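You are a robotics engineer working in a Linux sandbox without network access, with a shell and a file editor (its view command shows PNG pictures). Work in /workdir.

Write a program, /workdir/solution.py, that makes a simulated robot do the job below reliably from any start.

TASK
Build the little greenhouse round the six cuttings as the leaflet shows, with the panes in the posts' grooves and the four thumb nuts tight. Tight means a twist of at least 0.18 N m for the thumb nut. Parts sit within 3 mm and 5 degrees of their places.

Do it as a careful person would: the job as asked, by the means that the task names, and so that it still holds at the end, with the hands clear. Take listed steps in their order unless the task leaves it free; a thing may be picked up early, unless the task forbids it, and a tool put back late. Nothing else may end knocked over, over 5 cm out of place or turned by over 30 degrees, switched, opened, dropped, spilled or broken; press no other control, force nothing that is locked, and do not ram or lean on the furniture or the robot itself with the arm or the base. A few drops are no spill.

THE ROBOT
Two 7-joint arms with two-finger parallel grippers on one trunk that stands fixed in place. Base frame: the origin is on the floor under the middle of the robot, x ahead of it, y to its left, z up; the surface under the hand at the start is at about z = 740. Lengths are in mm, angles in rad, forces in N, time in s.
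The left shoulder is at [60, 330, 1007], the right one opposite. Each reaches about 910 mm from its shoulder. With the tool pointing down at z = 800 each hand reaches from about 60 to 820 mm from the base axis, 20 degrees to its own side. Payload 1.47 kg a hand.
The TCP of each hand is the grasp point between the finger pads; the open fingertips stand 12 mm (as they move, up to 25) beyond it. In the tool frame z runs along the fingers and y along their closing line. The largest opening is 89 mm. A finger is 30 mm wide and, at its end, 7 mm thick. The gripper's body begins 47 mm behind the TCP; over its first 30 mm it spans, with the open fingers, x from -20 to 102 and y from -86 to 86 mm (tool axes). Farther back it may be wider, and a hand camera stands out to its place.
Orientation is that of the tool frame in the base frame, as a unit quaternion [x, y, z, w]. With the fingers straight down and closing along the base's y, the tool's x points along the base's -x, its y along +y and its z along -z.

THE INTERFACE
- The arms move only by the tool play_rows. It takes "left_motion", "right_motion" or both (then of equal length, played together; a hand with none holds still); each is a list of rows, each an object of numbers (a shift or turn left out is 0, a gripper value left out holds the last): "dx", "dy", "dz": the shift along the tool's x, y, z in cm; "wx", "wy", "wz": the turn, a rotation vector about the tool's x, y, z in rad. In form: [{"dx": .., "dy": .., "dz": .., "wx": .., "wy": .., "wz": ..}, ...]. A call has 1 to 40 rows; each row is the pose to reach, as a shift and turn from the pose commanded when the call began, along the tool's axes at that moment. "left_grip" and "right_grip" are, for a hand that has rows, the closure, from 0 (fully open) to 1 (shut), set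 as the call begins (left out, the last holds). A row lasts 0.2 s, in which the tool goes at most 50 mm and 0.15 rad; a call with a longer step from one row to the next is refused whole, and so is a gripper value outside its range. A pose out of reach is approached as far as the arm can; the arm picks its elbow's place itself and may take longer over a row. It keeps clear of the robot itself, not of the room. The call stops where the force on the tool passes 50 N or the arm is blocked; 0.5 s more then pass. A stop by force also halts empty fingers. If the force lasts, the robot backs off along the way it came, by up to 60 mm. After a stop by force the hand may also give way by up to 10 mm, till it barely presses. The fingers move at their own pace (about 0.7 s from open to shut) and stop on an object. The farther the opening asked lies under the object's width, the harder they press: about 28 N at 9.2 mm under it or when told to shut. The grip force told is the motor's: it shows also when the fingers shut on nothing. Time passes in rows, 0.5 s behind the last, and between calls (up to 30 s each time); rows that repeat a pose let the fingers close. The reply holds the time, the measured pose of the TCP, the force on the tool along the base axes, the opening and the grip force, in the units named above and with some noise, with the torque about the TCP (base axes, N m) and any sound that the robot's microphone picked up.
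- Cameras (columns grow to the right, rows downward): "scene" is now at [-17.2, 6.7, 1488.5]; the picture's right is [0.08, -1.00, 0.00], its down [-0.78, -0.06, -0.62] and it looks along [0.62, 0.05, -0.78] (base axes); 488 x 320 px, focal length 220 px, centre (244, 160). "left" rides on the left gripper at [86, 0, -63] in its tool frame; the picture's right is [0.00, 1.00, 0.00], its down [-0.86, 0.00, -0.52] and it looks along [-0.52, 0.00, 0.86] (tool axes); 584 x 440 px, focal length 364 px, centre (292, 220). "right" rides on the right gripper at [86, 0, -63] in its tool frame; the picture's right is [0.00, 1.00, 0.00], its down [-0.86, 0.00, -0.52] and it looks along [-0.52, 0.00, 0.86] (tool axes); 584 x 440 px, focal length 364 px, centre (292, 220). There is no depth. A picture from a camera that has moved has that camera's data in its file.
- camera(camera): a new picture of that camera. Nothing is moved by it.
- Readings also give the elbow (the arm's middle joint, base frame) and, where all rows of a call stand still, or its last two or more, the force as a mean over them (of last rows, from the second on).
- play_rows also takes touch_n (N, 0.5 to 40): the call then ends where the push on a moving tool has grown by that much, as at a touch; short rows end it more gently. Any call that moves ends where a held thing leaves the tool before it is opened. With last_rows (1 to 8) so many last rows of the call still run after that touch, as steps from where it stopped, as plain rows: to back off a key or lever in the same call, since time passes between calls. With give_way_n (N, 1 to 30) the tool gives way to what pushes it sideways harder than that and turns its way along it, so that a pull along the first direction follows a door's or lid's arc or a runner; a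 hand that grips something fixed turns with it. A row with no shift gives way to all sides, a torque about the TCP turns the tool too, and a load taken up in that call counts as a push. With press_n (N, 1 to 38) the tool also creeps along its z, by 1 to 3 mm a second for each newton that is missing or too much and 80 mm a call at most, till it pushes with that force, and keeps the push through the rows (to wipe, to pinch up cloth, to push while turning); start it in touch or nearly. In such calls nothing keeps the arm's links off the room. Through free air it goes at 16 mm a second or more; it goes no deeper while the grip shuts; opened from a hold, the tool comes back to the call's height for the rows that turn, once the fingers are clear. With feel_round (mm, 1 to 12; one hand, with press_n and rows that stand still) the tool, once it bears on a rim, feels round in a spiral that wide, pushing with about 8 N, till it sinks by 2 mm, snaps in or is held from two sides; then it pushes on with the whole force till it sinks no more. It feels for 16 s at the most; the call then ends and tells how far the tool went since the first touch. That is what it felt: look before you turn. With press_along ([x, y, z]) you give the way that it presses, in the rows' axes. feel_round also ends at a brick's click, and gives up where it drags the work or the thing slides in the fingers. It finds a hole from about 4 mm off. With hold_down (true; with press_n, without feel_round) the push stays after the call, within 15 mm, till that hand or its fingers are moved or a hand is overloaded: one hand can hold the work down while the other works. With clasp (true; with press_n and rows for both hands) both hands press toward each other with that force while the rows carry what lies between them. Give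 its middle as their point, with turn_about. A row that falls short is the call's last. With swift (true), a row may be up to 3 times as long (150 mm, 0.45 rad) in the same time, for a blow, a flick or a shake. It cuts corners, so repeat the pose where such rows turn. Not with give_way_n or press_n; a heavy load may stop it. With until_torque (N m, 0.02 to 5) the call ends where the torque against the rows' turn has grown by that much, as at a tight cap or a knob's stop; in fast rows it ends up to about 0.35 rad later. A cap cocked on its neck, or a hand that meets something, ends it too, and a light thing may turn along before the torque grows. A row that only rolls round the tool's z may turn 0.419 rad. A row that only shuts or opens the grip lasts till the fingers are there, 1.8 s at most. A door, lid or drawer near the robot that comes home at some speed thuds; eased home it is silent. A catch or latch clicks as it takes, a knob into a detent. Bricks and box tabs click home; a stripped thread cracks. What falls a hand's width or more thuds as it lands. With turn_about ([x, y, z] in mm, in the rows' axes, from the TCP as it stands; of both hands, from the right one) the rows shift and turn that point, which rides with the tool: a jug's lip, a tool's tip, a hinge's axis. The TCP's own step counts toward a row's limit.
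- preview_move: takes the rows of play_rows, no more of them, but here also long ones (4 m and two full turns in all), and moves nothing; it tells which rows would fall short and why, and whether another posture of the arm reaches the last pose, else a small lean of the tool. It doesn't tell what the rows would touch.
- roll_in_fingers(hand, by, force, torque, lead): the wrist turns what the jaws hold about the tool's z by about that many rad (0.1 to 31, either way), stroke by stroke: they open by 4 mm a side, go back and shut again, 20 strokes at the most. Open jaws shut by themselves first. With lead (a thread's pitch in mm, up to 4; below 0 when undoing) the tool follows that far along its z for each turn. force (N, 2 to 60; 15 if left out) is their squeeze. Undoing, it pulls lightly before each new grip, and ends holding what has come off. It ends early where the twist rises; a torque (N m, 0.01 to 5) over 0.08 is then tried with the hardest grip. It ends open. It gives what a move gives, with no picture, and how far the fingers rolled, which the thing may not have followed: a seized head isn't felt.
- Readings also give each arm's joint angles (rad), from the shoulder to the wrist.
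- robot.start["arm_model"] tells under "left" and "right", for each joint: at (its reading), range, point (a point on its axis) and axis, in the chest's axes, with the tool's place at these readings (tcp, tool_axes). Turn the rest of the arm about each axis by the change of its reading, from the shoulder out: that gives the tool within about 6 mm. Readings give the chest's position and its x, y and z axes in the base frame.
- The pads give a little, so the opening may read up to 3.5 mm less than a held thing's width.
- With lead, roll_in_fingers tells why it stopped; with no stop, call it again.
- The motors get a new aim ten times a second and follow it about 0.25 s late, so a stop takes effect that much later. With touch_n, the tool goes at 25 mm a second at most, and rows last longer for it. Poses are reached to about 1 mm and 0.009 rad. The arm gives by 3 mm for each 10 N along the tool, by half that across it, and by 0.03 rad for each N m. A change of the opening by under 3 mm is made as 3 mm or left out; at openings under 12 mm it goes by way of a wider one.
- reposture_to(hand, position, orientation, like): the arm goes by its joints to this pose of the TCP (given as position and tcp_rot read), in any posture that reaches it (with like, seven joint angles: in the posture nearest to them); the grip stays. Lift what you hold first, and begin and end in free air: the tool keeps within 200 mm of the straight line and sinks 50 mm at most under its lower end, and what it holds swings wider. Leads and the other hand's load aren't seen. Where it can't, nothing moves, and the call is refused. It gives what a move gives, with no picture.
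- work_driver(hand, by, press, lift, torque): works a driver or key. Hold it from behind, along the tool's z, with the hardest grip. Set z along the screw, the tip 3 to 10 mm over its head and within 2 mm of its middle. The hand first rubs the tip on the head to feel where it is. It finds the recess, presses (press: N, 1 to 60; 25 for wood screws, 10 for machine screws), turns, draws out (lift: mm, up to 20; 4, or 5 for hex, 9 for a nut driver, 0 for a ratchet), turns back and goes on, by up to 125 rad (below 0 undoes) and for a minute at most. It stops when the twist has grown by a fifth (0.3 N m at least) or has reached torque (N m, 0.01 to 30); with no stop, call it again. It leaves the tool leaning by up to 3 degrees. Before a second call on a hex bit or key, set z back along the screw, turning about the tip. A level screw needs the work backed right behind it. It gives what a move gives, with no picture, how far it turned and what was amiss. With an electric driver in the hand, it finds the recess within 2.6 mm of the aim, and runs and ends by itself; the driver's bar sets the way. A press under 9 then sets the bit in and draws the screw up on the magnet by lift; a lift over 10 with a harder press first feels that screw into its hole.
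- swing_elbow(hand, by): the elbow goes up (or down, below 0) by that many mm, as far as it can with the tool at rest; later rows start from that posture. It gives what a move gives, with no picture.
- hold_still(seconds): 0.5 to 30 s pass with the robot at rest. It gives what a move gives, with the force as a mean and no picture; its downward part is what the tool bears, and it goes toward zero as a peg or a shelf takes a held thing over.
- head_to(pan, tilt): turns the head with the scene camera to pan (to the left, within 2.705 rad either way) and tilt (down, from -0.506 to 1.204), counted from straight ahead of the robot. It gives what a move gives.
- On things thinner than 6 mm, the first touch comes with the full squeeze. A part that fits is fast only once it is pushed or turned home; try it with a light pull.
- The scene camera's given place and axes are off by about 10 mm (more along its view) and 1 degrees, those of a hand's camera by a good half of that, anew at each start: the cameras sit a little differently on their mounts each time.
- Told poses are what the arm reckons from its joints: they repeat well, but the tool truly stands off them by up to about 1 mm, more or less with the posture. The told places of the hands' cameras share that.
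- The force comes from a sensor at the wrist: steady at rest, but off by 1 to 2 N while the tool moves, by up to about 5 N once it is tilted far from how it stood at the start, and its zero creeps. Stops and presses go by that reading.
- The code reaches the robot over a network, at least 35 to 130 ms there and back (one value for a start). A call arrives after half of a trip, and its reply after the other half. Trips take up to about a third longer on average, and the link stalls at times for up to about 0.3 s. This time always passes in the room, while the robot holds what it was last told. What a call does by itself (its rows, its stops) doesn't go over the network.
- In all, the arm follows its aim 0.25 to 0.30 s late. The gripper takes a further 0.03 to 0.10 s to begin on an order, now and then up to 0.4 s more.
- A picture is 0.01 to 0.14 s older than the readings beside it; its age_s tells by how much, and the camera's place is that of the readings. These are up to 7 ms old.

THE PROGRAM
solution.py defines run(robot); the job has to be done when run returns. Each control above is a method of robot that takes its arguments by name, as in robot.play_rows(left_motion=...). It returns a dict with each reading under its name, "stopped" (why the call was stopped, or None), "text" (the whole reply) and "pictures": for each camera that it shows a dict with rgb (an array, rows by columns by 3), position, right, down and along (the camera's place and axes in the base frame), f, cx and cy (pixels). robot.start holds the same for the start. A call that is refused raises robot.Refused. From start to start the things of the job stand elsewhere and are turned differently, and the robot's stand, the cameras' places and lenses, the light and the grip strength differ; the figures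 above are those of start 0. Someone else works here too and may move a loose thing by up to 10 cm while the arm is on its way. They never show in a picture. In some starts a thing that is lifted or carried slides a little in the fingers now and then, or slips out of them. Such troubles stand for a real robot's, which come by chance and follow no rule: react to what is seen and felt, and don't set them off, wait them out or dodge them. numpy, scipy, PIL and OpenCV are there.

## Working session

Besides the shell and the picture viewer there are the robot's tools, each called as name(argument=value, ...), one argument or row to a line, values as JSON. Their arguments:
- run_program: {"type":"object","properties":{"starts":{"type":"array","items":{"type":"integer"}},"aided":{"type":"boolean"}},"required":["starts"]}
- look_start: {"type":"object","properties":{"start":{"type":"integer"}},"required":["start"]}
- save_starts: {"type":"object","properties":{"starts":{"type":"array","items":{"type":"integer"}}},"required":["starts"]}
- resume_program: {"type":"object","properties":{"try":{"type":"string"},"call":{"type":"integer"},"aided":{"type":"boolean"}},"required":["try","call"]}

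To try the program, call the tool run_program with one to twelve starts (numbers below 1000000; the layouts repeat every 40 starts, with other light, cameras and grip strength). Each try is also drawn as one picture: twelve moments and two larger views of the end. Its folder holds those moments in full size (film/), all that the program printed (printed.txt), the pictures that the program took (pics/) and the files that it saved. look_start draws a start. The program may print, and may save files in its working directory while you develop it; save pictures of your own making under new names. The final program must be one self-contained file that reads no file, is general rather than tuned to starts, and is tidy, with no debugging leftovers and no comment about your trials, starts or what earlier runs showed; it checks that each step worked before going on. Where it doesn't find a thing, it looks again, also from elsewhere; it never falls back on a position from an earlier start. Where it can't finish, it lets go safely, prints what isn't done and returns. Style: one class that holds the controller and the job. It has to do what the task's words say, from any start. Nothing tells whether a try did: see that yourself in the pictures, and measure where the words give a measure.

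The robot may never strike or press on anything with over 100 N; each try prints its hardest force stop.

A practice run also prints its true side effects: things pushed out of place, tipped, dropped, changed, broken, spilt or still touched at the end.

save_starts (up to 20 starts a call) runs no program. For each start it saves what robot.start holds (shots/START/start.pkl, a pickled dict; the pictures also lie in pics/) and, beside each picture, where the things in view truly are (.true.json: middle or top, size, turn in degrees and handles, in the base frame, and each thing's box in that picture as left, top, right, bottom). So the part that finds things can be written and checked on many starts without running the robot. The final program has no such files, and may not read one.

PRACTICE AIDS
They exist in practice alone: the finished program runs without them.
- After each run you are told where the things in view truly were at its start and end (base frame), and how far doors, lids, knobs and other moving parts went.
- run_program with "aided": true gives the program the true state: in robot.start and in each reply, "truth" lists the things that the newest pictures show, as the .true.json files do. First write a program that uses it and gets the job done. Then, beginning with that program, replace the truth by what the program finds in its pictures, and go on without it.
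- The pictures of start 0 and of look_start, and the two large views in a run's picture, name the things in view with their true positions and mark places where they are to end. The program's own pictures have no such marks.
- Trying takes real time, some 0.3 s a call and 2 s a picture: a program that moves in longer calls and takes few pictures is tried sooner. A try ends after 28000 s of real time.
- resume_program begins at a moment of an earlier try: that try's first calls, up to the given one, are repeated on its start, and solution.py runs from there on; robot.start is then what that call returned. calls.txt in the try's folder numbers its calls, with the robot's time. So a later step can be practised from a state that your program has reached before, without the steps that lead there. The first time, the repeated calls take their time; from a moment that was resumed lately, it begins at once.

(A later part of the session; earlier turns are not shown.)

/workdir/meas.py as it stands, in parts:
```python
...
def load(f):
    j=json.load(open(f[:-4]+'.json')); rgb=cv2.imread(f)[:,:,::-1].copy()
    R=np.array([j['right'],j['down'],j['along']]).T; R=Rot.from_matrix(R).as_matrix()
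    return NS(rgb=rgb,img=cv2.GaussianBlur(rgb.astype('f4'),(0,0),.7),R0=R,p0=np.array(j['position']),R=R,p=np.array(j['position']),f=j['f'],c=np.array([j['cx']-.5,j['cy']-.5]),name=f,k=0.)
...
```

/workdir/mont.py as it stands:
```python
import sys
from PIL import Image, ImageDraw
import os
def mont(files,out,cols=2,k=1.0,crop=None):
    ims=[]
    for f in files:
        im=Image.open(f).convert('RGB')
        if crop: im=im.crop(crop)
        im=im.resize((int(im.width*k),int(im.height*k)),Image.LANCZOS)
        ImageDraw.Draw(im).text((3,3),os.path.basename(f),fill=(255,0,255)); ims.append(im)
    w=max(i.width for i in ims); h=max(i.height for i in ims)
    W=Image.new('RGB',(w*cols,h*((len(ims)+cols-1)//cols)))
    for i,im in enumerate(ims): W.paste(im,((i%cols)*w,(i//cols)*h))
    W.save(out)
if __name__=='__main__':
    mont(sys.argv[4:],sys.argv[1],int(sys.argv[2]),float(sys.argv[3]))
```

```bash
cd /workdir; P=runs/004_start0/pics; python3 mont.py v/a.png 3 1 $P/004_left.png $P/009_left.png $P/013_left.png $P/018_left.png $P/023_left.png $P/027_left.png $P/033_right.png $P/036_right.png $P/040_right.png; cat shots/0/pics/000_scene.true.json | head -80; python3 -c "
import pickle
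s=pickle.load(open('shots/0/start.pkl','rb'))
print(s.keys()); print(s['arm_model']); print(s['text'])"
```

```text
{"time_s": 0.0, "things": [{"name": "cocoon cutting", "centre": [448.0, -222.0, 791.0], "size": [46.0, 46.0, 84.0], "yaw": -71.0, "tilt": 0, "foot_top_z": [749.0, 833.0], "box": [306, 178, 322, 195]}, {"name": "cocoon cutting", "centre": [605.0, -443.0, 773.0], "size": [46.0, 46.0, 84.0], "yaw": -92.0, "tilt": 66, "foot_top_z": [735.0, 810.0], "box": [350, 154, 363, 166]}, {"name": "cocoon cutting", "centre": [647.0, -115.0, 791.0], "size": [46.0, 46.0, 84.0], "yaw": -80.0, "tilt": 0, "foot_top_z": [749.0, 833.0], "box": [277, 137, 289, 154]}, {"name": "cocoon cutting", "centre": [451.0, -321.0, 791.0], "size": [46.0, 46.0, 84.0], "yaw": -171.0, "tilt": 0, "foot_top_z": [749.0, 833.0], "box": [332, 180, 349, 196]}, {"name": "cocoon cutting", "centre": [535.0, -281.0, 791.0], "size": [46.0, 46.0, 84.0], "yaw": 105.0, "tilt": 0, "foot_top_z": [749.0, 833.0], "box": [318, 161, 334, 177]}, {"name": "cocoon cutting", "centre": [782.0, -262.0, 791.0], "size": [46.0, 46.0, 84.0], "yaw": -102.0, "tilt": 0, "foot_top_z": [749.0, 833.0], "box": [308, 118, 319, 134]}, {"name": "corner post", "centre": [480.0, 470.0, 799.0], "size": [24.0, 24.0, 100.0], "yaw": 0.0, "tilt": 0, "foot_top_z": [749.0, 849.0], "box": [126, 155, 144, 175]}, {"name": "corner post", "centre": [480.0, 408.0, 799.0], "size": [24.0, 24.0, 100.0], "yaw": -180.0, "tilt": 0, "foot_top_z": [749.0, 849.0], "box": [143, 156, 159, 176]}, {"name": "corner post", "centre": [480.0, 346.0, 799.0], "size": [24.0, 24.0, 100.0], "yaw": -90.0, "tilt": 0, "foot_top_z": [749.0, 849.0], "box": [159, 157, 174, 177]}, {"name": "corner post", "centre": [480.0, 284.0, 799.0], "size": [24.0, 24.0, 100.0], "yaw": 90.0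, "tilt": 0, "foot_top_z": [749.0, 849.0], "box": [175, 158, 189, 178]}, {"name": "long pane", "centre": [735.0, -235.0, 796.0], "size": [191.0, 3.0, 94.0], "yaw": -90.0, "tilt": 0, "foot_top_z": [749.0, 843.0], "box": [287, 122, 329, 139]}, {"name": "long pane", "centre": [690.0, -235.0, 796.0], "size": [191.0, 3.0, 94.0], "yaw": -90.0, "tilt": 0, "foot_top_z": [749.0, 843.0], "box": [288, 129, 331, 146]}, {"name": "short pane", "centre": [645.0, -235.0, 796.0], "size": [135.0, 3.0, 94.0], "yaw": -90.0, "tilt": 0, "foot_top_z": [749.0, 843.0], "box": [294, 137, 329, 153]}, {"name": "short pane", "centre": [600.0, -235.0, 796.0], "size": [135.0, 3.0, 94.0], "yaw": -90.0, "tilt": 0, "foot_top_z": [749.0, 843.0], "box": [295, 145, 332, 162]}, {"name": "greenhouse roof", "centre": [645.0, 451.0, 765.0], "size": [236.0, 180.0, 32.0], "yaw": -118.0, "tilt": 0, "foot_top_z": [749.0, 781.0], "box": [124, 122, 183, 168]}, {"name": "thumb nut", "centre": [402.0, 78.0, 751.0], "size": [27.0, 27.0, 13.0], "yaw": 154.0, "tilt": 49, "foot_top_z": [733.0, 769.0], "box": [230, 192, 237, 200]}]}dict_keys(['stopped', 'text', 'clock', 'left_position', 'left_tcp_rot', 'left_wrist_force', 'left_wrist_torque', 'left_grip_width', 'left_grip_force', 'left_joint angles', 'left_elbow', 'right_position', 'right_tcp_rot', 'right_wrist_force', 'right_wrist_torque', 'right_grip_width', 'right_grip_force', 'right_joint angles', 'right_elbow', 'chest position', 'chest axes', 'head pan, tilt', 'pictures', 'arm_model'])
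{'left': {'at': [0.67911, -0.24592, -0.24871, 2.2033, -0.06493, 1.17845, -2.67873], 'range': [[-3.05433, 3.05433], [-2.02458, 2.05949], [-3.05433, 3.05433], [-0.05236, 3.15905], [-3.05433, 3.05433], [-1.65806, 3.10669], [-3.05433, 3.05433]], 'point': [[60.0, 330.0, 0.0], [60.0, 330.0, 0.0], [4.5, 374.8, 284.2], [51.0, 353.9, 296.6], [362.9, 204.0, 236.8], [362.9, 204.0, 236.8], [430.9, 170.1, 139.8]], 'axis': [[0.0, 0.0, -1.0], [0.6281, 0.7781, 0.0], [0.1895, -0.1529, -0.9699], [0.4231, 0.9041, -0.0599], [-0.8267, 0.4122, 0.383], [0.4463, 0.8949, 0.0], [0.0005, -0.0003, 1.0]], 'slides': [False, False, False, False, False, False, False], 'tcp': [430.8, 170.1, -10.0], 'tool_axes': [[-1.0, -0.0002, 0.0005], [-0.0002, 1.0, 0.0003], [-0.0005, 0.0003, -1.0]]}, 'right': {'at': [1.34966, -0.65659, -0.79884, 2.20505, -0.45867, 1.44077, -2.41379], 'range': [[-3.05433, 3.05433], [-2.02458, 2.05949], [-3.05433, 3.05433], [-0.05236, 3.15905], [-3.05433, 3.05433], [-1.65806, 3.10669], [-3.05433, 3.05433]], 'point': [[60.0, -330.0, 0.0], [60.0, -330.0, 0.0], [20.8, -504.5, 232.1], [63.8, -484.5, 254.4], [346.6, -277.9, 280.1], [346.6, -277.9, 280.1], [403.7, -227.2, 183.4]], 'axis': [[0.0, 0.0, 1.0], [-0.9756, 0.2193, 0.0], [-0.1339, -0.5956, 0.792], [-0.5561, 0.7067, 0.4374], [0.7401, 0.6605, -0.1263], [-0.666, 0.7459, -0.0019], [0.0038, 0.0009, -1.0]], 'slides': [False, False, False, False, False, False, False], 'tcp': [404.3, -227.1, 33.6], 'tool_axes': [[-1.0, -0.0011, -0.0038], [-0.0011, 1.0, 0.0009], [0.0038, 0.0009, -1.0]]}}
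clock: 0.0
left_position: [430.6, 170.4, 996.8]
left_tcp_rot: [0.0, 1.0, 0.0, 0.0]
left_wrist_force: [0.0, 0.0, 0.0]
left_wrist_torque: [0.0, 0.0, 0.0]
left_grip_width: 88.7
left_grip_force: 0.1
left_joint angles: [0.679, -0.246, -0.248, 2.203, -0.065, 1.178, -2.679]
left_elbow: [50.9, 354.0, 1304.0]
right_position: [404.2, -226.9, 1040.5]
right_tcp_rot: [-0.001, 1.0, 0.0, 0.002]
right_wrist_force: [0.0, 0.0, 0.0]
right_wrist_torque: [0.0, 0.0, 0.0]
right_grip_width: 88.7
right_grip_force: 0.0
right_joint angles: [1.349, -0.656, -0.799, 2.204, -0.459, 1.44, -2.414]
right_elbow: [64.1, -484.1, 1260.9]
chest position: [0.2, 0.1, 1007.1]
chest axes: [[1.0, 0.0004, 0.0], [-0.0004, 1.0, 0.0], [0.0, 0.0, 1.0]]
head pan, tilt: [0.079, 0.897]
```

View /workdir/v/a.png

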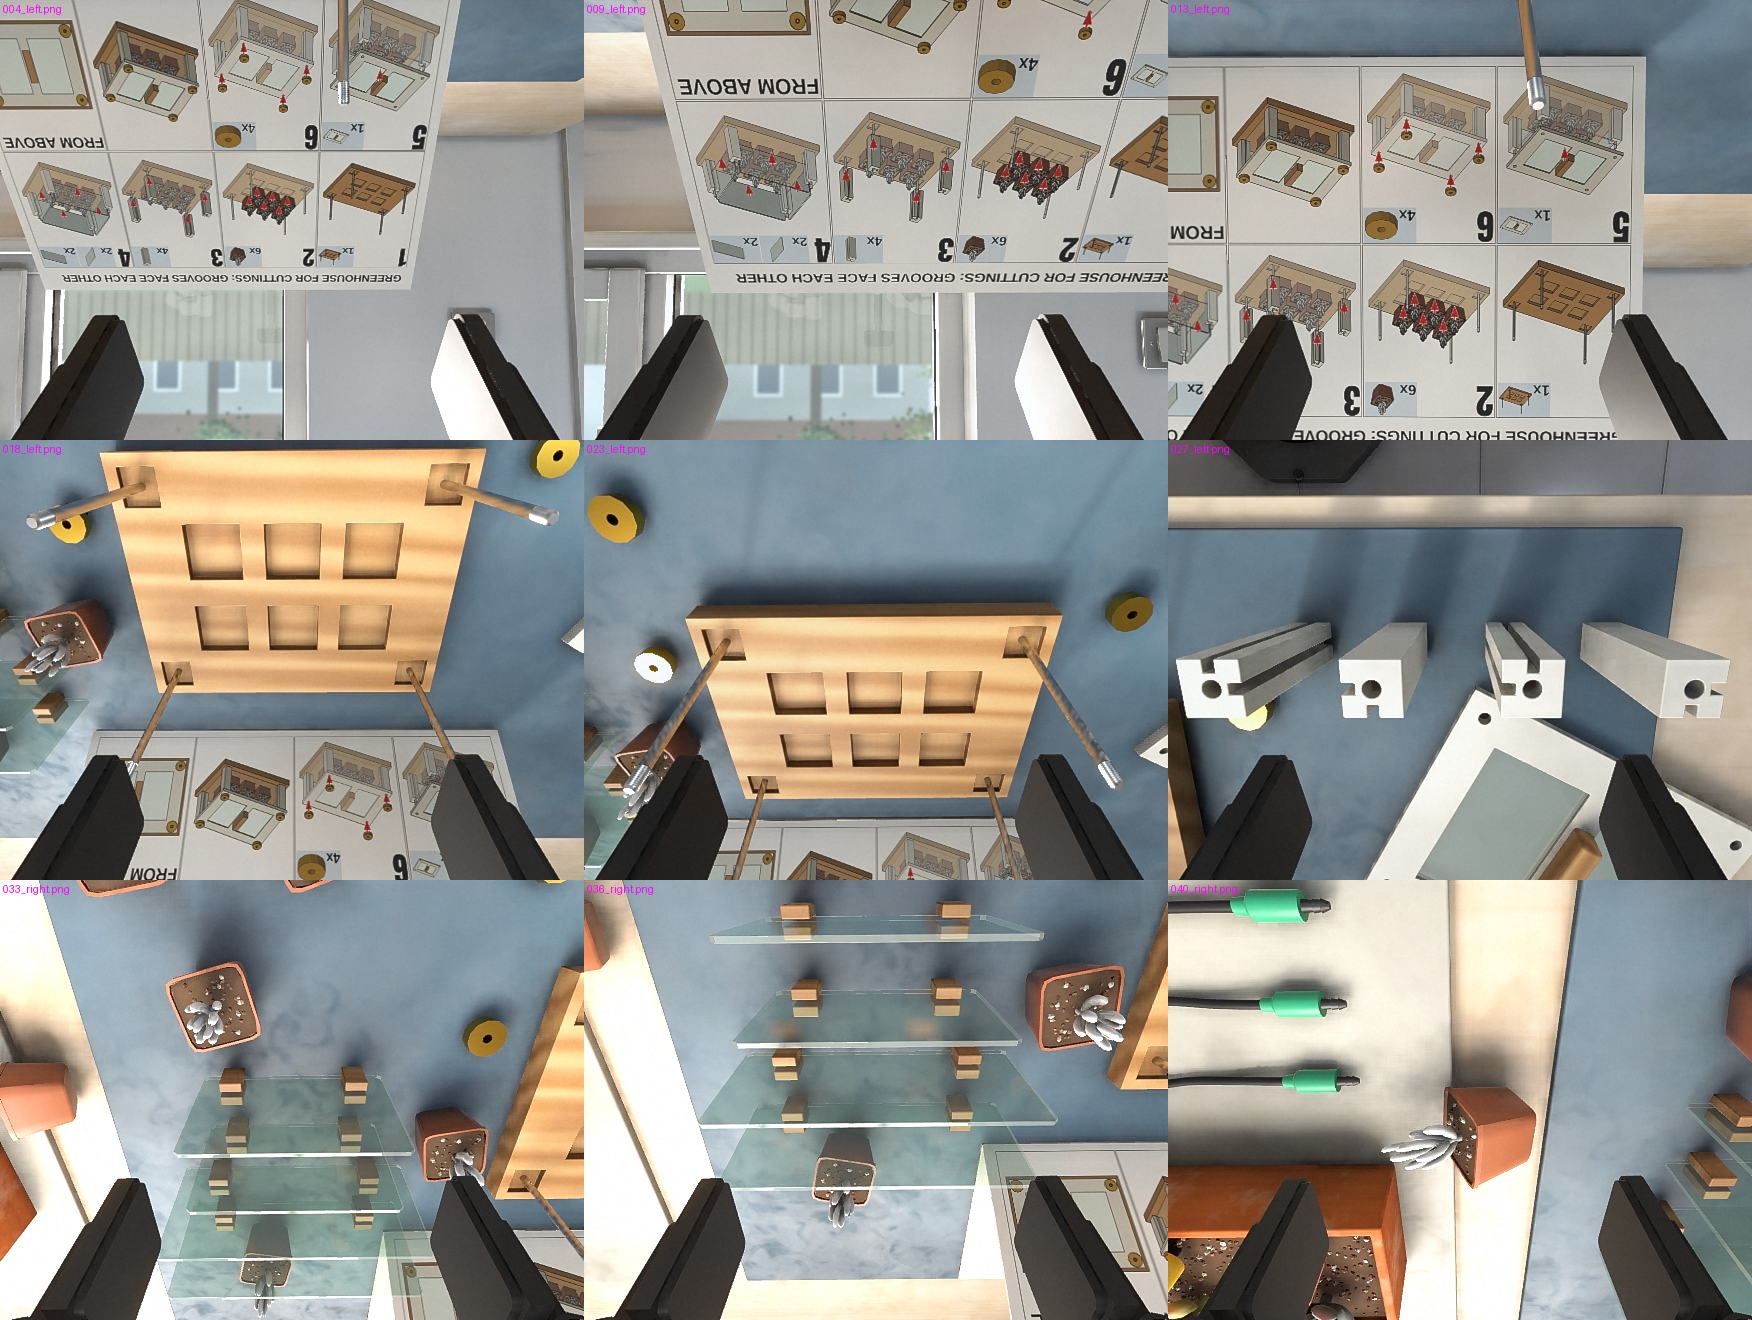

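```bash
cd /workdir; cat > lay.py <<'E'
import json,glob,numpy as np
def things(s):
    out=[]
    for f in glob.glob(f'shots/{s}/pics/*.true.json'):
        for t in json.load(open(f))['things']:
            if not any(o['name']==t['name'] and np.linalg.norm(np.subtract(o['centre'],t['centre']))<3 for o in out): out.append(t)
    return out
if __name__=='__main__':
  for s in range(40):
    T=things(s); X0,Y0=max([t['centre'][:2] for t in T if 'post' in t['name']],key=lambda c:c[1]); xb,yb=X0+135,Y0-405
    o=[]
    for t in T:
        if 'cutting' in t['name']:
            c=t['centre']; d=min(np.hypot(c[0]-60,c[1]-330),np.hypot(c[0]-60,c[1]+330))
            o.append('(%d,%d y%d%s%s)'%(c[0]-xb,c[1]-yb,(t['yaw']+45)%90-45,' t%d'%t['tilt'] if t['tilt'] else '',' D%d'%d if d>705 else ''))
    print(s,int(xb),int(yb),' '.join(o))
E
python3 lay.py
```

```text
0 615 65 (-167,-287 y19) (-10,-508 y-2 t66) (32,-180 y10) (-164,-386 y9) (-80,-346 y15) (167,-327 y-12 D725)
1 715 15 (-159,-43 y-2) (-159,-344 y-15) (6,-427 y-24) (-186,-499 y-4 t83) (-75,-428 y24) (1,-175 y-36)
2 715 65 (-180,-140 y16) (-160,-305 y0) (-182,-478 y21 t19) (-39,-182 y-1) (-109,-436 y-14) (-29,-419 y-14)
3 715 15 (-169,-234 y6) (-146,-333 y-13) (24,-414 y-37) (-37,-194 y-9) (-174,-501 y4 t83) (-79,-303 y7)
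4 715 -35 (-36,-507 y4 t69) (-176,-151 y-27) (-145,-417 y0) (-67,-183 y34) (-147,-313 y11) (-160,-231 y-19)
5 715 -35 (-120,-369 y17) (-13,-188 y16) (-157,-467 y-39 t20) (-95,-181 y-2) (-152,-286 y24) (-13,-432 y35)
6 665 115 (-189,78 y-36) (-101,-325 y-13) (-152,-418 y8) (-94,-185 y-12) (-5,-447 y3) (167,-307 y14 D784)
7 665 65 (-184,-152 y-35) (-158,-47 y27) (14,-475 y44 t13) (-98,-196 y-3) (187,-354 y44 D793) (-107,-412 y14)
8 665 -35 (-169,-183 y14) (-171,-510 y-2 t67) (0,-426 y-29) (-71,-280 y23) (-185,-270 y-24) (-184,-372 y-19)
9 715 -35 (-174,-245 y-23) (-79,-379 y1) (-152,-438 y-29) (-88,-185 y-19) (7,-166 y22) (-48,-478 y-35 t20)
10 615 -35 (-151,-192 y-42) (-70,-448 y-24) (-186,-388 y-27) (-39,-182 y-25) (-67,-303 y44) (6,-433 y-6)
11 615 65 (-140,67 y15) (-165,-278 y-6) (-160,-390 y0) (-189,-149 y2) (-58,-261 y-8) (-36,-406 y2)
12 715 -35 (14,-184 y-14) (26,-421 y-33) (-185,-426 y-3) (-131,-230 y-31) (-64,-344 y-38) (-81,-447 y29)
13 665 15 (-198,-276 y13) (-157,-152 y12) (-156,-507 y17 t70) (-12,-422 y-22) (-96,-286 y11) (-104,-384 y33)
14 565 -85 (-200,97 y5) (-83,-329 y-19) (-12,-446 y4) (174,-326 y-37) (-85,-408 y41) (-183,-419 y26)
15 665 115 (-86,-386 y-9) (163,-356 y16 D773) (-171,-356 y36) (-86,-287 y27) (-13,-471 y7) (-134,-76 y-5)
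16 615 15 (-137,-147 y-16) (26,-494 y16 t83) (-187,-411 y44) (-52,-178 y20) (174,-339 y-23 D729) (-96,-406 y-40)
17 665 115 (-163,-181 y-27) (107,-166 y9 D764) (-173,-419 y27) (18,-412 y-2) (-52,-188 y27) (202,-278 y31 D824)
18 715 65 (-120,-193 y-24) (-158,-37 y34) (-180,-436 y19) (-75,-496 y5 t83) (17,-412 y30) (177,-381 y-35 D832)
19 615 115 (-171,-292 y-27) (-157,-47 y-19) (-158,-363 y-3) (-81,-173 y35) (-70,-338 y25) (-67,-504 y-21 t72)
20 565 -85 (-141,19 y40) (-185,-311 y15) (-107,-480 y-39 t18) (203,-270 y20 D708) (-130,-177 y17) (-104,-300 y16)
21 665 15 (-186,-179 y-22) (-67,-475 y-7) (18,-418 y-23) (-158,-267 y4) (-82,-305 y0) (-151,-340 y3)
22 565 115 (-171,77 y-39) (-114,-267 y-19) (-95,-400 y-20) (-27,-165 y2) (178,-273 y-13) (-1,-427 y30)
23 565 -35 (-184,-406 y-14) (-100,-508 y-5 t66) (-187,-337 y18) (-62,-237 y25) (-82,-305 y0) (-193,-146 y-14)
24 715 65 (-187,-378 y-36) (-191,-137 y11) (30,-478 y30 t20) (-172,0 y38) (-110,-391 y-5) (-67,-475 y44 t13)
25 615 -85 (-179,-229 y-25) (4,-446 y27) (-186,-358 y-18) (-164,-71 y2) (195,-345 y-1 D756) (16,-181 y5)
26 565 115 (17,-180 y4) (-141,-136 y0) (-44,-477 y19) (-177,-279 y9) (-177,-376 y38) (216,-284 y-38 D738)
27 715 -35 (-163,-162 y31) (-12,-429 y-5) (-160,-390 y0) (-155,-88 y21) (-162,-504 y13 t67) (-69,-328 y-19)
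28 565 65 (-88,-166 y-18) (-51,-494 y14 t83) (-197,-50 y9) (-177,-296 y42) (202,-302 y3 D713) (30,-441 y-24)
29 665 -35 (-171,36 y-35) (-179,-254 y-35) (33,-422 y-2) (-90,-196 y9) (214,-264 y-34 D819) (-68,-428 y35)
30 615 -35 (-184,-220 y-3) (-180,-359 y5) (-168,-427 y-27) (-27,-510 y2 t67) (-48,-180 y-6) (-82,-390 y0)
31 565 15 (-152,-305 y44) (-96,-384 y-15) (-183,-426 y-18) (-145,-7 y-23) (202,-348 y-1 D707) (-5,-422 y10)
32 565 -35 (-153,-171 y16) (-180,-256 y-36) (-187,-431 y-32) (19,-184 y37) (-84,-247 y-34) (-108,-415 y-44)
33 565 15 (-103,-245 y38) (-136,-480 y30 t18) (-174,-289 y-8) (27,-181 y-22) (-71,-478 y-34 t23) (-49,-169 y-14)
34 615 115 (44,-437 y-3) (-156,-72 y35) (-153,-442 y41) (-20,-186 y24) (-101,-240 y6) (-74,-332 y33)
35 665 65 (-179,-190 y-21) (177,-356 y22 D782) (-157,-304 y-15) (26,-437 y-31) (-128,-372 y-8) (-157,-480 y18 t17)
36 565 65 (-161,-508 y-2 t83) (-24,-197 y1) (-186,-260 y-11) (-186,-150 y43) (174,-371 y17) (-77,-507 y0 t83)
37 665 65 (-188,-393 y-15) (-187,-306 y25) (-117,-494 y8 t83) (-83,-275 y-21) (12,-182 y39) (-36,-498 y-16 t69)
38 565 -35 (-172,-210 y20) (-193,-320 y27) (-160,-390 y0) (-84,-186 y-23) (-97,-285 y-21) (-33,-439 y42)
39 715 -85 (-161,-286 y17) (-189,-46 y-3) (-188,-506 y-15 t65) (-82,-220 y0) (-4,-433 y-16) (-91,-432 y-43)
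```

```bash
cd /workdir; ls runs/009_start0 runs/009_start0/film; ls runs/005_start0/pics/*.png; cat runs/005_start0/calls.txt | head -40
```

```text
runs/009_start0:
calls.txt
film
film.png
pics
printed.txt
solution.py

runs/009_start0/film:
00_0s.png
01_19s.png
02_49s.png
03_68s.png
04_93s.png
05_113s.png
06_147s.png
07_176s.png
08_223s.png
09_263s.png
10_329s.png
11_355s.png
runs/005_start0/pics/000_left.png
runs/005_start0/pics/000_right.png
runs/005_start0/pics/000_scene.png
runs/005_start0/pics/006_left.png
runs/005_start0/pics/013_left.png
runs/005_start0/pics/020_left.png
runs/005_start0/pics/027_left.png
runs/005_start0/pics/034_left.png
runs/005_start0/pics/041_left.png
runs/005_start0/pics/049_left.png
runs/005_start0/pics/054_left.png
runs/005_start0/pics/059_right.png
runs/005_start0/pics/061_right.png
runs/005_start0/pics/064_right.png
runs/005_start0/pics/066_right.png
runs/005_start0/pics/068_right.png
runs/005_start0/pics/070_right.png
runs/005_start0/pics/073_right.png
1 1.6 s play_rows
2 2.8 s play_rows
3 4.9 s play_rows
4 6.6 s play_rows
5 6.6 s camera
6 7.7 s play_rows
7 11.2 s play_rows
8 12.3 s hold_still
9 13.3 s play_rows
10 14.4 s play_rows
11 14.5 s camera
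12 15.5 s play_rows
13 18.2 s play_rows
14 19.2 s hold_still
15 20.3 s play_rows
16 21.3 s play_rows
17 21.4 s camera
18 22.5 s play_rows
19 24.7 s play_rows
20 25.8 s hold_still
21 26.8 s play_rows
22 27.9 s play_rows
23 27.9 s camera
24 29.0 s play_rows
25 31.2 s play_rows
26 32.2 s hold_still
27 33.3 s play_rows
28 34.3 s play_rows
29 34.4 s camera
30 35.4 s play_rows
31 37.6 s play_rows
32 38.6 s hold_still
33 39.8 s play_rows
34 40.9 s play_rows
35 40.9 s camera
36 42.0 s play_rows
37 44.2 s play_rows
38 45.2 s hold_still
39 46.3 s play_rows
40 47.3 s play_rows
```

```bash
cd /workdir; P=runs/005_start0/pics; python3 mont.py v/a.png 3 1 $P/059_right.png $P/061_right.png $P/064_right.png $P/066_right.png $P/070_right.png $P/073_right.png $P/006_left.png $P/027_left.png $P/041_left.png
```

```text
(no output)
```

View /workdir/v/a.png

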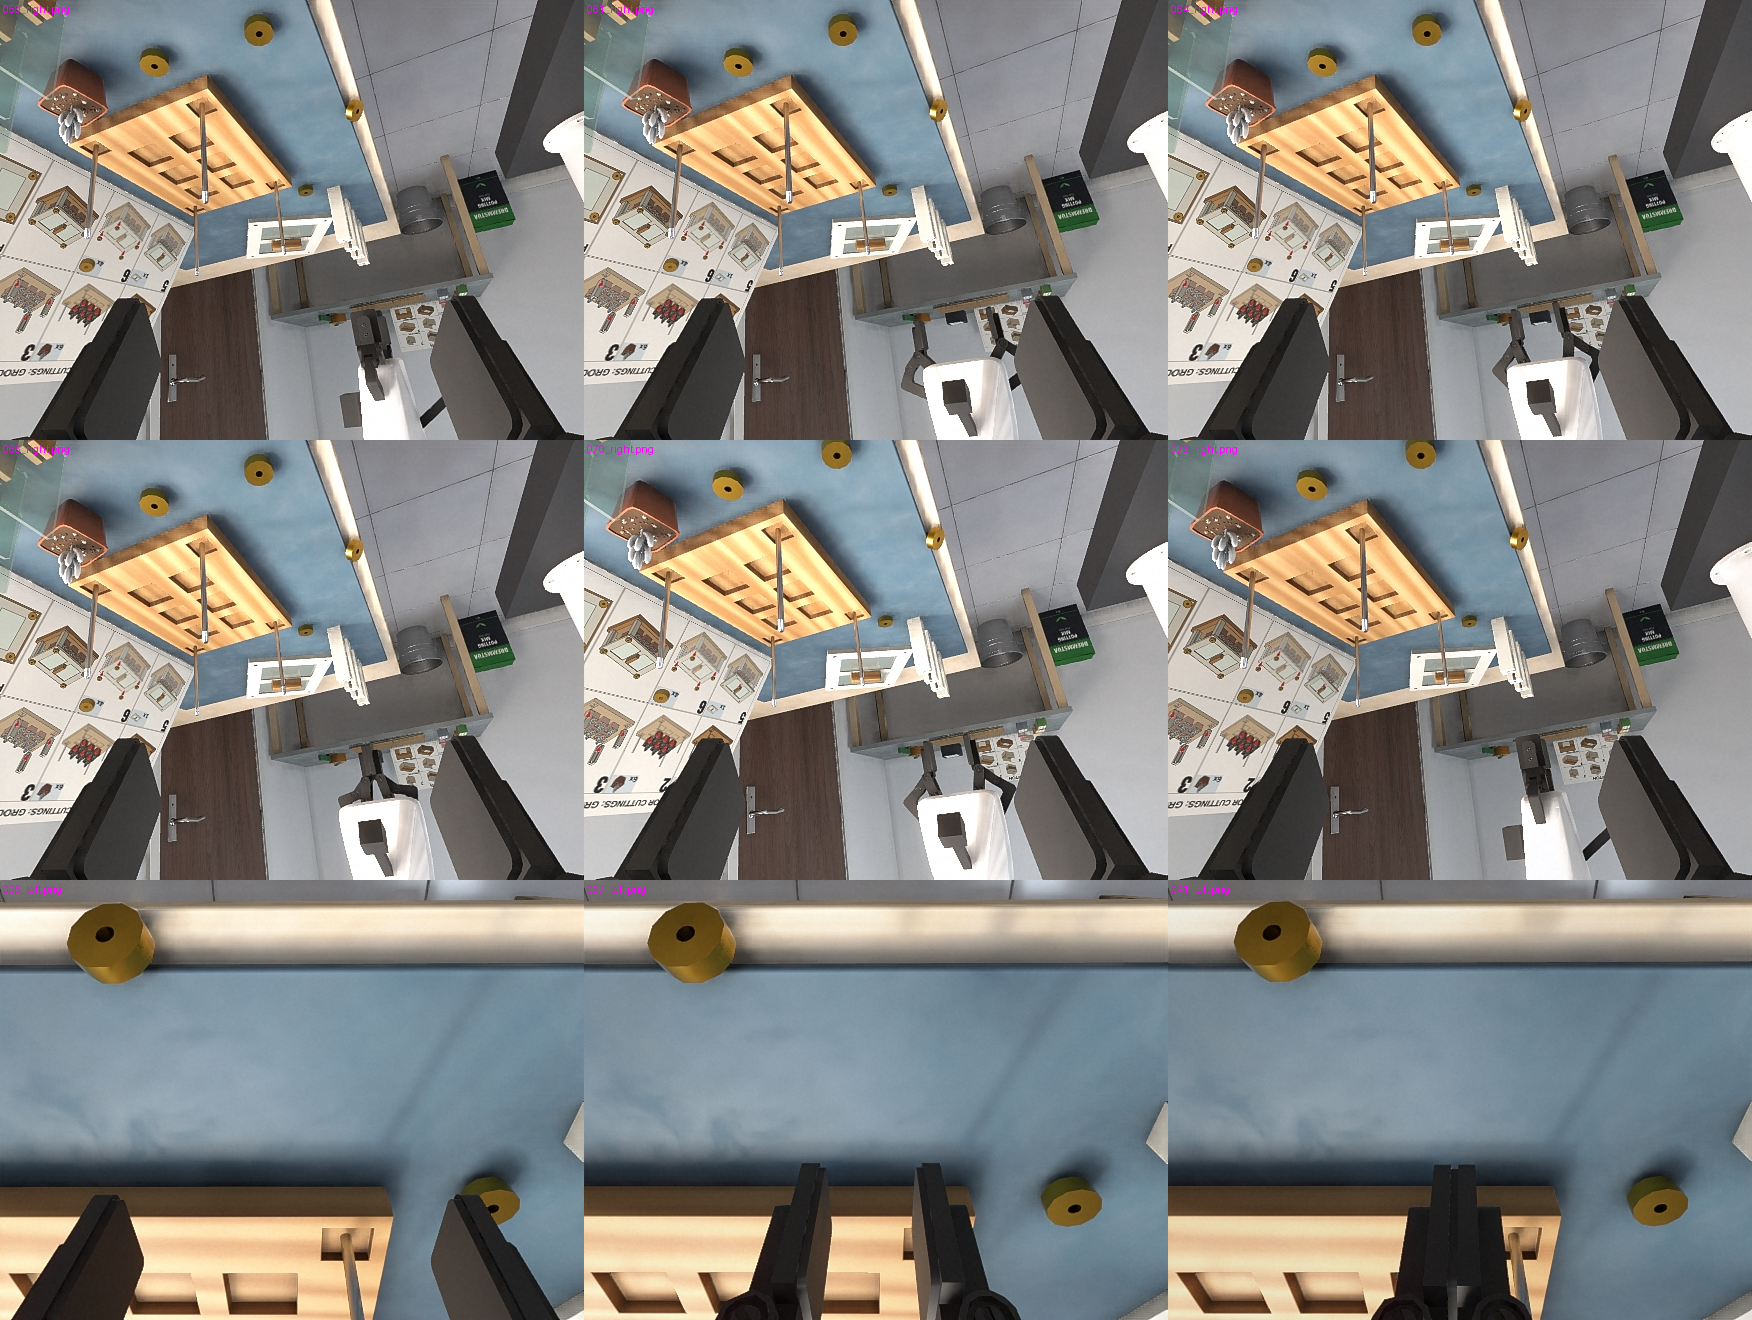

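```bash
mkdir -p /workdir/src; cd /workdir/src; cat > a_geo.py <<'E'
"""Builds the little greenhouse round the six cuttings, in the leaflet's order.

Poses are 4x4 matrices in the robot's base frame; lengths are in mm and angles in degrees.
Every part has its origin in the middle of its underside, with z up.
"""
import itertools
from types import SimpleNamespace

import cv2
import numpy as np
from numpy.linalg import inv, norm
from scipy.optimize import least_squares
from scipy.spatial.transform import Rotation


# ---------------------------------------------------------------- poses

def at(x=0.0, y=0.0, z=0.0):
    T = np.eye(4)
    T[:3, 3] = x, y, z
    return T


def step(shift, turn):
    """The pose of a shift and a rotation vector in rad."""
    T = at(*shift)
    T[:3, :3] = cv2.Rodrigues(np.array(turn, float))[0]
    return T


def rot(axis, angle):
    return step((0, 0, 0), np.radians(angle) * np.eye(3)['xyz'.index(axis)])


def turn_of(T):
    return Rotation.from_matrix(T[:3, :3]).as_rotvec()


def carry(T, points):
    return np.asarray(points, float) @ T[:3, :3].T + T[:3, 3]


def unit(v):
    return v / np.maximum(norm(v, axis=-1, keepdims=True), 1e-9)


def dot(a, b):
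    return (a * b).sum(-1)


def bearing(v):
    return np.degrees(np.arctan2(v[1], v[0]))


def wrap(angle, period=360.0):
    return (angle + period / 2) % period - period / 2


def tilt_of(T):
    return np.degrees(np.arccos(np.clip(T[2, 2], -1, 1)))


def apart(A, B):
    return norm(A[:3, 3] - B[:3, 3])


def swing_twist(T):
    """Splits an orientation into a level rotation vector (rad) that follows a turn about z."""
    z = T[:3, 2]
    swing = unit(np.array([-z[1], z[0], 0.0])) * np.radians(tilt_of(T))
    return swing, bearing((step((0, 0, 0), -swing) @ T)[:, 0])


def levelled(T, z):
    """The upright pose at height z that is nearest to T."""
    return at(T[0, 3], T[1, 3], z) @ rot('z', swing_twist(T)[1])


# ---------------------------------------------------------------- solids, as sets of boxes

def solid(*spans):
    """Boxes from (x0, x1, y0, y1, z0, z1); each has the rows middle, three axes, half sizes."""
    spans = np.array(spans, float).reshape(-1, 3, 2)
    boxes = np.tile(np.eye(5, 3, -1), (len(spans), 1, 1))
    boxes[:, 0] = spans.mean(2)
    boxes[:, 4] = abs(spans[..., 1] - spans[..., 0]) / 2
    return boxes


def block(hx, hy, z0, z1, x=0.0, y=0.0):
    return x - hx, x + hx, y - hy, y + hy, z0, z1


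def moved(T, boxes):
    """The boxes carried by one pose, or by each of a stack of poses."""
    T = np.reshape(T, (-1, 4, 4))
    out = np.tile(boxes, (len(T), 1, 1, 1))
    out[:, :, :4] = np.einsum('nij,mkj->nmki', T[:, :3, :3], boxes[:, :4])
    out[:, :, 0] += T[:, None, :3, 3]
    return out.reshape(-1, 5, 3)


def joined(*solids):
    return np.concatenate([solid(), *solids])


def extents(boxes):
    return np.einsum('nki,nk->ni', abs(boxes[:, 1:4]), boxes[:, 4])


def gap(first, second, enough=30.0):
    """The least distance between two solids, up to enough; below 0 where they overlap."""
    spare = abs(first[:, None, 0] - second[:, 0]) - extents(first)[:, None] - extents(second)
    i, j = np.nonzero(spare.max(2) < enough)
    if not len(i):
        return enough
    a, b = first[i], second[j]
    crossed = np.cross(a[:, 1:4, None], b[:, None, 1:4]).reshape(-1, 9, 3)
    axes = unit(np.concatenate([a[:, 1:4], b[:, 1:4], crossed], 1))
    spread = sum(dot(abs(axes @ s[:, 1:4].transpose(0, 2, 1)), s[:, None, 4]) for s in (a, b))
    between = abs(dot(axes, (a[:, 0] - b[:, 0])[:, None])) - spread
    return min(enough, np.where(norm(axes, axis=2) > 0.5, between, -np.inf).max(1).min())


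def hidden(eye, points, boxes, swell):
    """Which points lie behind the swollen boxes as seen from the eye."""
    start = np.einsum('mki,mi->mk', boxes[:, 1:4], eye - boxes[:, 0])
    way = np.einsum('mki,ni->nmk', boxes[:, 1:4], points - eye) + 1e-9
    half = np.maximum(boxes[:, 4] + swell, 0.1)
    a, b = (-half - start) / way, (half - start) / way
    enter, leave = np.minimum(a, b).max(2), np.maximum(a, b).min(2)
    return ((enter < leave) & (enter < 1) & (leave > 0)).any(1)


# ---------------------------------------------------------------- the robot

SIDES = {'left': 1, 'right': -1}
SHOULDERS = {hand: np.array([60.0, 330.0 * side, 1007.0]) for hand, side in SIDES.items()}
UPPER_ARM, FOREARM, FOREARM_KINK = 297.7, 351.2, np.radians(12.75)
WRIST_OFFSET, WRIST_TO_TCP = 76.0, 247.0
OPEN = 88.7
DOWN = np.diag([1.0, -1.0, -1.0, 1.0])       # fingers down, with the hand's camera on the far side
NADIR = rot('z', -90) @ DOWN                 # a camera that looks down, with the far side on top


def fingertip(opening):
    """How far the fingers end beyond the TCP."""
    return np.interp(opening, [0, 13, 27, 45, 67, OPEN], [24.5, 25.3, 25.0, 23.6, 19.7, 12.3])


def fingers(opening):
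    tip, y = fingertip(opening), opening / 2
    parts = ((7, tip - 15, tip), (12.5, tip - 42, tip - 15), (28, -47, tip - 42))
    return solid(*[(-15, 15, side * y, side * (y + thick), z0, z1)
                   for side in (1, -1) for thick, z0, z1 in parts])


def gripper(opening):
    return joined(fingers(opening), solid(
        block(16, 58 + 28 * opening / OPEN, -115, -47), block(27, 52, -80, -47),
        block(37, 52, -150, -80), block(50, 54, -290, -150),
        (-60, -30, -20, 20, -120, -80), (73, 105, -17, 17, -90, -48), (30, 90, -12, 12, -150, -85)))


def arm_state(hand, poses):
    """Spare reach, wrist bend, wrist roll and wrist place of an arm with its elbow up."""
    poses = np.reshape(poses, (-1, 4, 4))
    z = poses[:, :3, 2]
    flange = poses[:, :3, 3] - WRIST_TO_TCP * z - SHOULDERS[hand]
    outward = unit(flange - dot(flange, z)[:, None] * z)
    spare = UPPER_ARM + FOREARM - norm(flange - WRIST_OFFSET * outward, axis=1)
    for _ in range(3):
        wrist = flange - WRIST_OFFSET * outward
        span, line = norm(wrist, axis=1, keepdims=True), unit(wrist)
        up = unit([0, 0, 1] - line[:, 2:] * line)
        cosine = (FOREARM ** 2 + span ** 2 - UPPER_ARM ** 2) / (2 * FOREARM * span)
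        dip = np.arccos(np.clip(cosine, -1, 1)) + FOREARM_KINK
        forearm = line * np.cos(dip) - up * np.sin(dip)
        outward = unit(forearm - dot(forearm, z)[:, None] * z)
    bend = np.degrees(np.arccos(dot(forearm, z))) * np.sign(dot(outward, flange))
    roll = np.degrees(np.arctan2(dot(np.cross(poses[:, :3, 0], outward), z), dot(poses[:, :3, 0], outward)))
    return spare, bend, roll, wrist + SHOULDERS[hand]


def reaches(hand, poses, spare=6.0):
    """Whether the arm takes all these poses without nearing a joint's limit."""
    left, bend, roll, _ = arm_state(hand, poses)
    return bool(((left > spare) & (left < 380) & (bend > 20) & (bend < 160) & (abs(roll) < 145)).all())


def glide(hand, A, B, stride=45.0, turn=7.5, roll=None):
    """Poses from A to B: straight, and turning the way round that keeps the wrist in its range."""
    swings, headings = [], []
    for T, near in ((A, roll), (B, None)):
        swing, heading = swing_twist(T @ DOWN)
        near = arm_state(hand, T)[2][0] if near is None else near
        near += bearing(T[:3, 3] - SHOULDERS[hand])
        swings.append(swing)
        headings.append(near + wrap(heading - near))
    angle = np.hypot(np.degrees(norm(swings[1] - swings[0])), headings[1] - headings[0])
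    count = max(1, int(np.ceil(max(apart(A, B) / stride, angle / turn))))
    return np.array([step(A[:3, 3] * (1 - t) + B[:3, 3] * t, swings[0] * (1 - t) + swings[1] * t)
                     @ rot('z', headings[0] * (1 - t) + headings[1] * t) @ DOWN
                     for t in np.arange(1, count + 1) / count])

E
cat > /workdir/t1.py <<'E'
import pickle,sys,json,glob
exec(open('src/a_geo.py').read())
for s in range(0,40,3):
    st=pickle.load(open(f'shots/{s}/start.pkl','rb'))
    for h in SIDES:
        T=at(*st[h+'_position']); T[:3,:3]=Rotation.from_quat(st[h+'_tcp_rot']).as_matrix()
        sp,b,r,w=arm_state(h,T); q=np.degrees(st[h+'_joint angles'])
        print(s,h,T[:3,3],'spare %.0f bend %.0f/%.0f roll %.0f/%.0f'%(sp[0],b[0],q[5],r[0],q[6]),st['head pan, tilt'],st['chest position'])
E
cd /workdir; python3 t1.py
```

```text
0 left [430.6 170.4 996.8] spare 245 bend 67/67 roll -157/-153 [0.079, 0.897] [0.2, 0.1, 1007.1]
0 right [ 404.2 -226.9 1040.5] spare 251 bend 75/83 roll 163/-138 [0.079, 0.897] [0.2, 0.1, 1007.1]
3 left [ 451.2  104.4 1041.9] spare 179 bend 75/75 roll -150/-150 [-0.068, 0.838] [-0.1, -0.0, 1006.8]
3 right [ 442.6 -226.  1084.2] spare 193 bend 82/93 roll 165/-135 [-0.068, 0.838] [-0.1, -0.0, 1006.8]
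6 left [ 353.3  167.  1097.3] spare 224 bend 86/87 roll -151/-139 [0.171, 0.869] [-0.2, 0.0, 1007.0]
6 right [ 451.5 -666.6 1079.7] spare 105 bend 83/83 roll -139/138 [0.171, 0.869] [-0.2, 0.0, 1007.0]
9 left [ 383.9   77.7 1095. ] spare 175 bend 83/83 roll -142/-142 [-0.051, 0.852] [-0.1, -0.0, 1007.1]
9 right [ 401.5 -230.2 1079.2] spare 224 bend 82/89 roll 164/-139 [-0.051, 0.852] [-0.1, -0.0, 1007.1]
12 left [ 450.1  108.3 1027.5] spare 190 bend 72/72 roll -150/-151 [-0.105, 0.85] [0.0, -0.2, 1006.9]
12 right [ 387.9 -253.1 1101.6] spare 219 bend 86/94 roll 167/-139 [-0.105, 0.85] [0.0, -0.2, 1006.9]
15 left [ 411.8  211.4 1044.5] spare 239 bend 76/79 roll -161/-144 [0.138, 0.881] [0.1, -0.2, 1006.9]
15 right [ 350.2 -176.5 1098.6] spare 227 bend 86/88 roll 152/-138 [0.138, 0.881] [0.1, -0.2, 1006.9]
18 left [ 449.1  111.8 1012.2] spare 201 bend 70/70 roll -151/-151 [0.047, 0.833] [0.1, 0.1, 1007.0]
18 right [ 487.8 -259.3  999. ] spare 219 bend 68/70 roll 171/-158 [0.047, 0.833] [0.1, 0.1, 1007.0]
21 left [454.5  88.6 993.1] spare 198 bend 67/67 roll -148/-149 [-0.002, 0.869] [-0.0, -0.1, 1007.0]
21 right [ 322.1 -633.2 1049.9] spare 214 bend 76/76 roll -131/135 [-0.002, 0.869] [-0.0, -0.1, 1007.0]
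24 left [ 373.4  117.  1077.6] spare 210 bend 81/82 roll -146/-138 [0.031, 0.827] [0.2, -0.0, 1006.9]
24 right [ 342.5 -613.4 1078.3] spare 194 bend 81/81 roll -135/133 [0.031, 0.827] [0.2, -0.0, 1006.9]
27 left [ 452.2  100.2 1016.5] spare 192 bend 71/71 roll -150/-150 [-0.098, 0.82] [0.0, 0.0, 1007.1]
27 right [ 426.3 -322.3 1015.7] spare 263 bend 71/78 roll 179/157 [-0.098, 0.82] [0.0, 0.0, 1007.1]
30 left [ 428.1  173.3 1025.3] spare 230 bend 72/72 roll -157/-153 [-0.08, 0.883] [0.0, 0.0, 1007.0]
30 right [ 456.  -304.1 1000. ] spare 248 bend 68/74 roll 176/-153 [-0.08, 0.883] [0.0, 0.0, 1007.0]
33 left [ 366.4  137.1 1093.6] spare 209 bend 84/85 roll -148/-139 [-0.002, 0.904] [-0.1, 0.1, 1007.0]
33 right [ 418.6 -197.6 1076.4] spare 209 bend 81/85 roll 160/-139 [-0.002, 0.904] [-0.1, 0.1, 1007.0]
36 left [ 448.6  114.6 1040.9] spare 186 bend 75/74 roll -151/-151 [0.087, 0.939] [-0.0, -0.0, 1006.8]
36 right [ 490.9 -310.8 1002.4] spare 219 bend 68/72 roll 177/-159 [0.087, 0.939] [-0.0, -0.0, 1006.8]
39 left [ 462.5   14.5 1092.6] spare 101 bend 85/85 roll -142/-140 [-0.126, 0.826] [0.0, -0.1, 1007.0]
39 right [ 408.6 -336.  1041.7] spare 257 bend 76/85 roll -179/-153 [-0.126, 0.826] [0.0, -0.1, 1007.0]
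```

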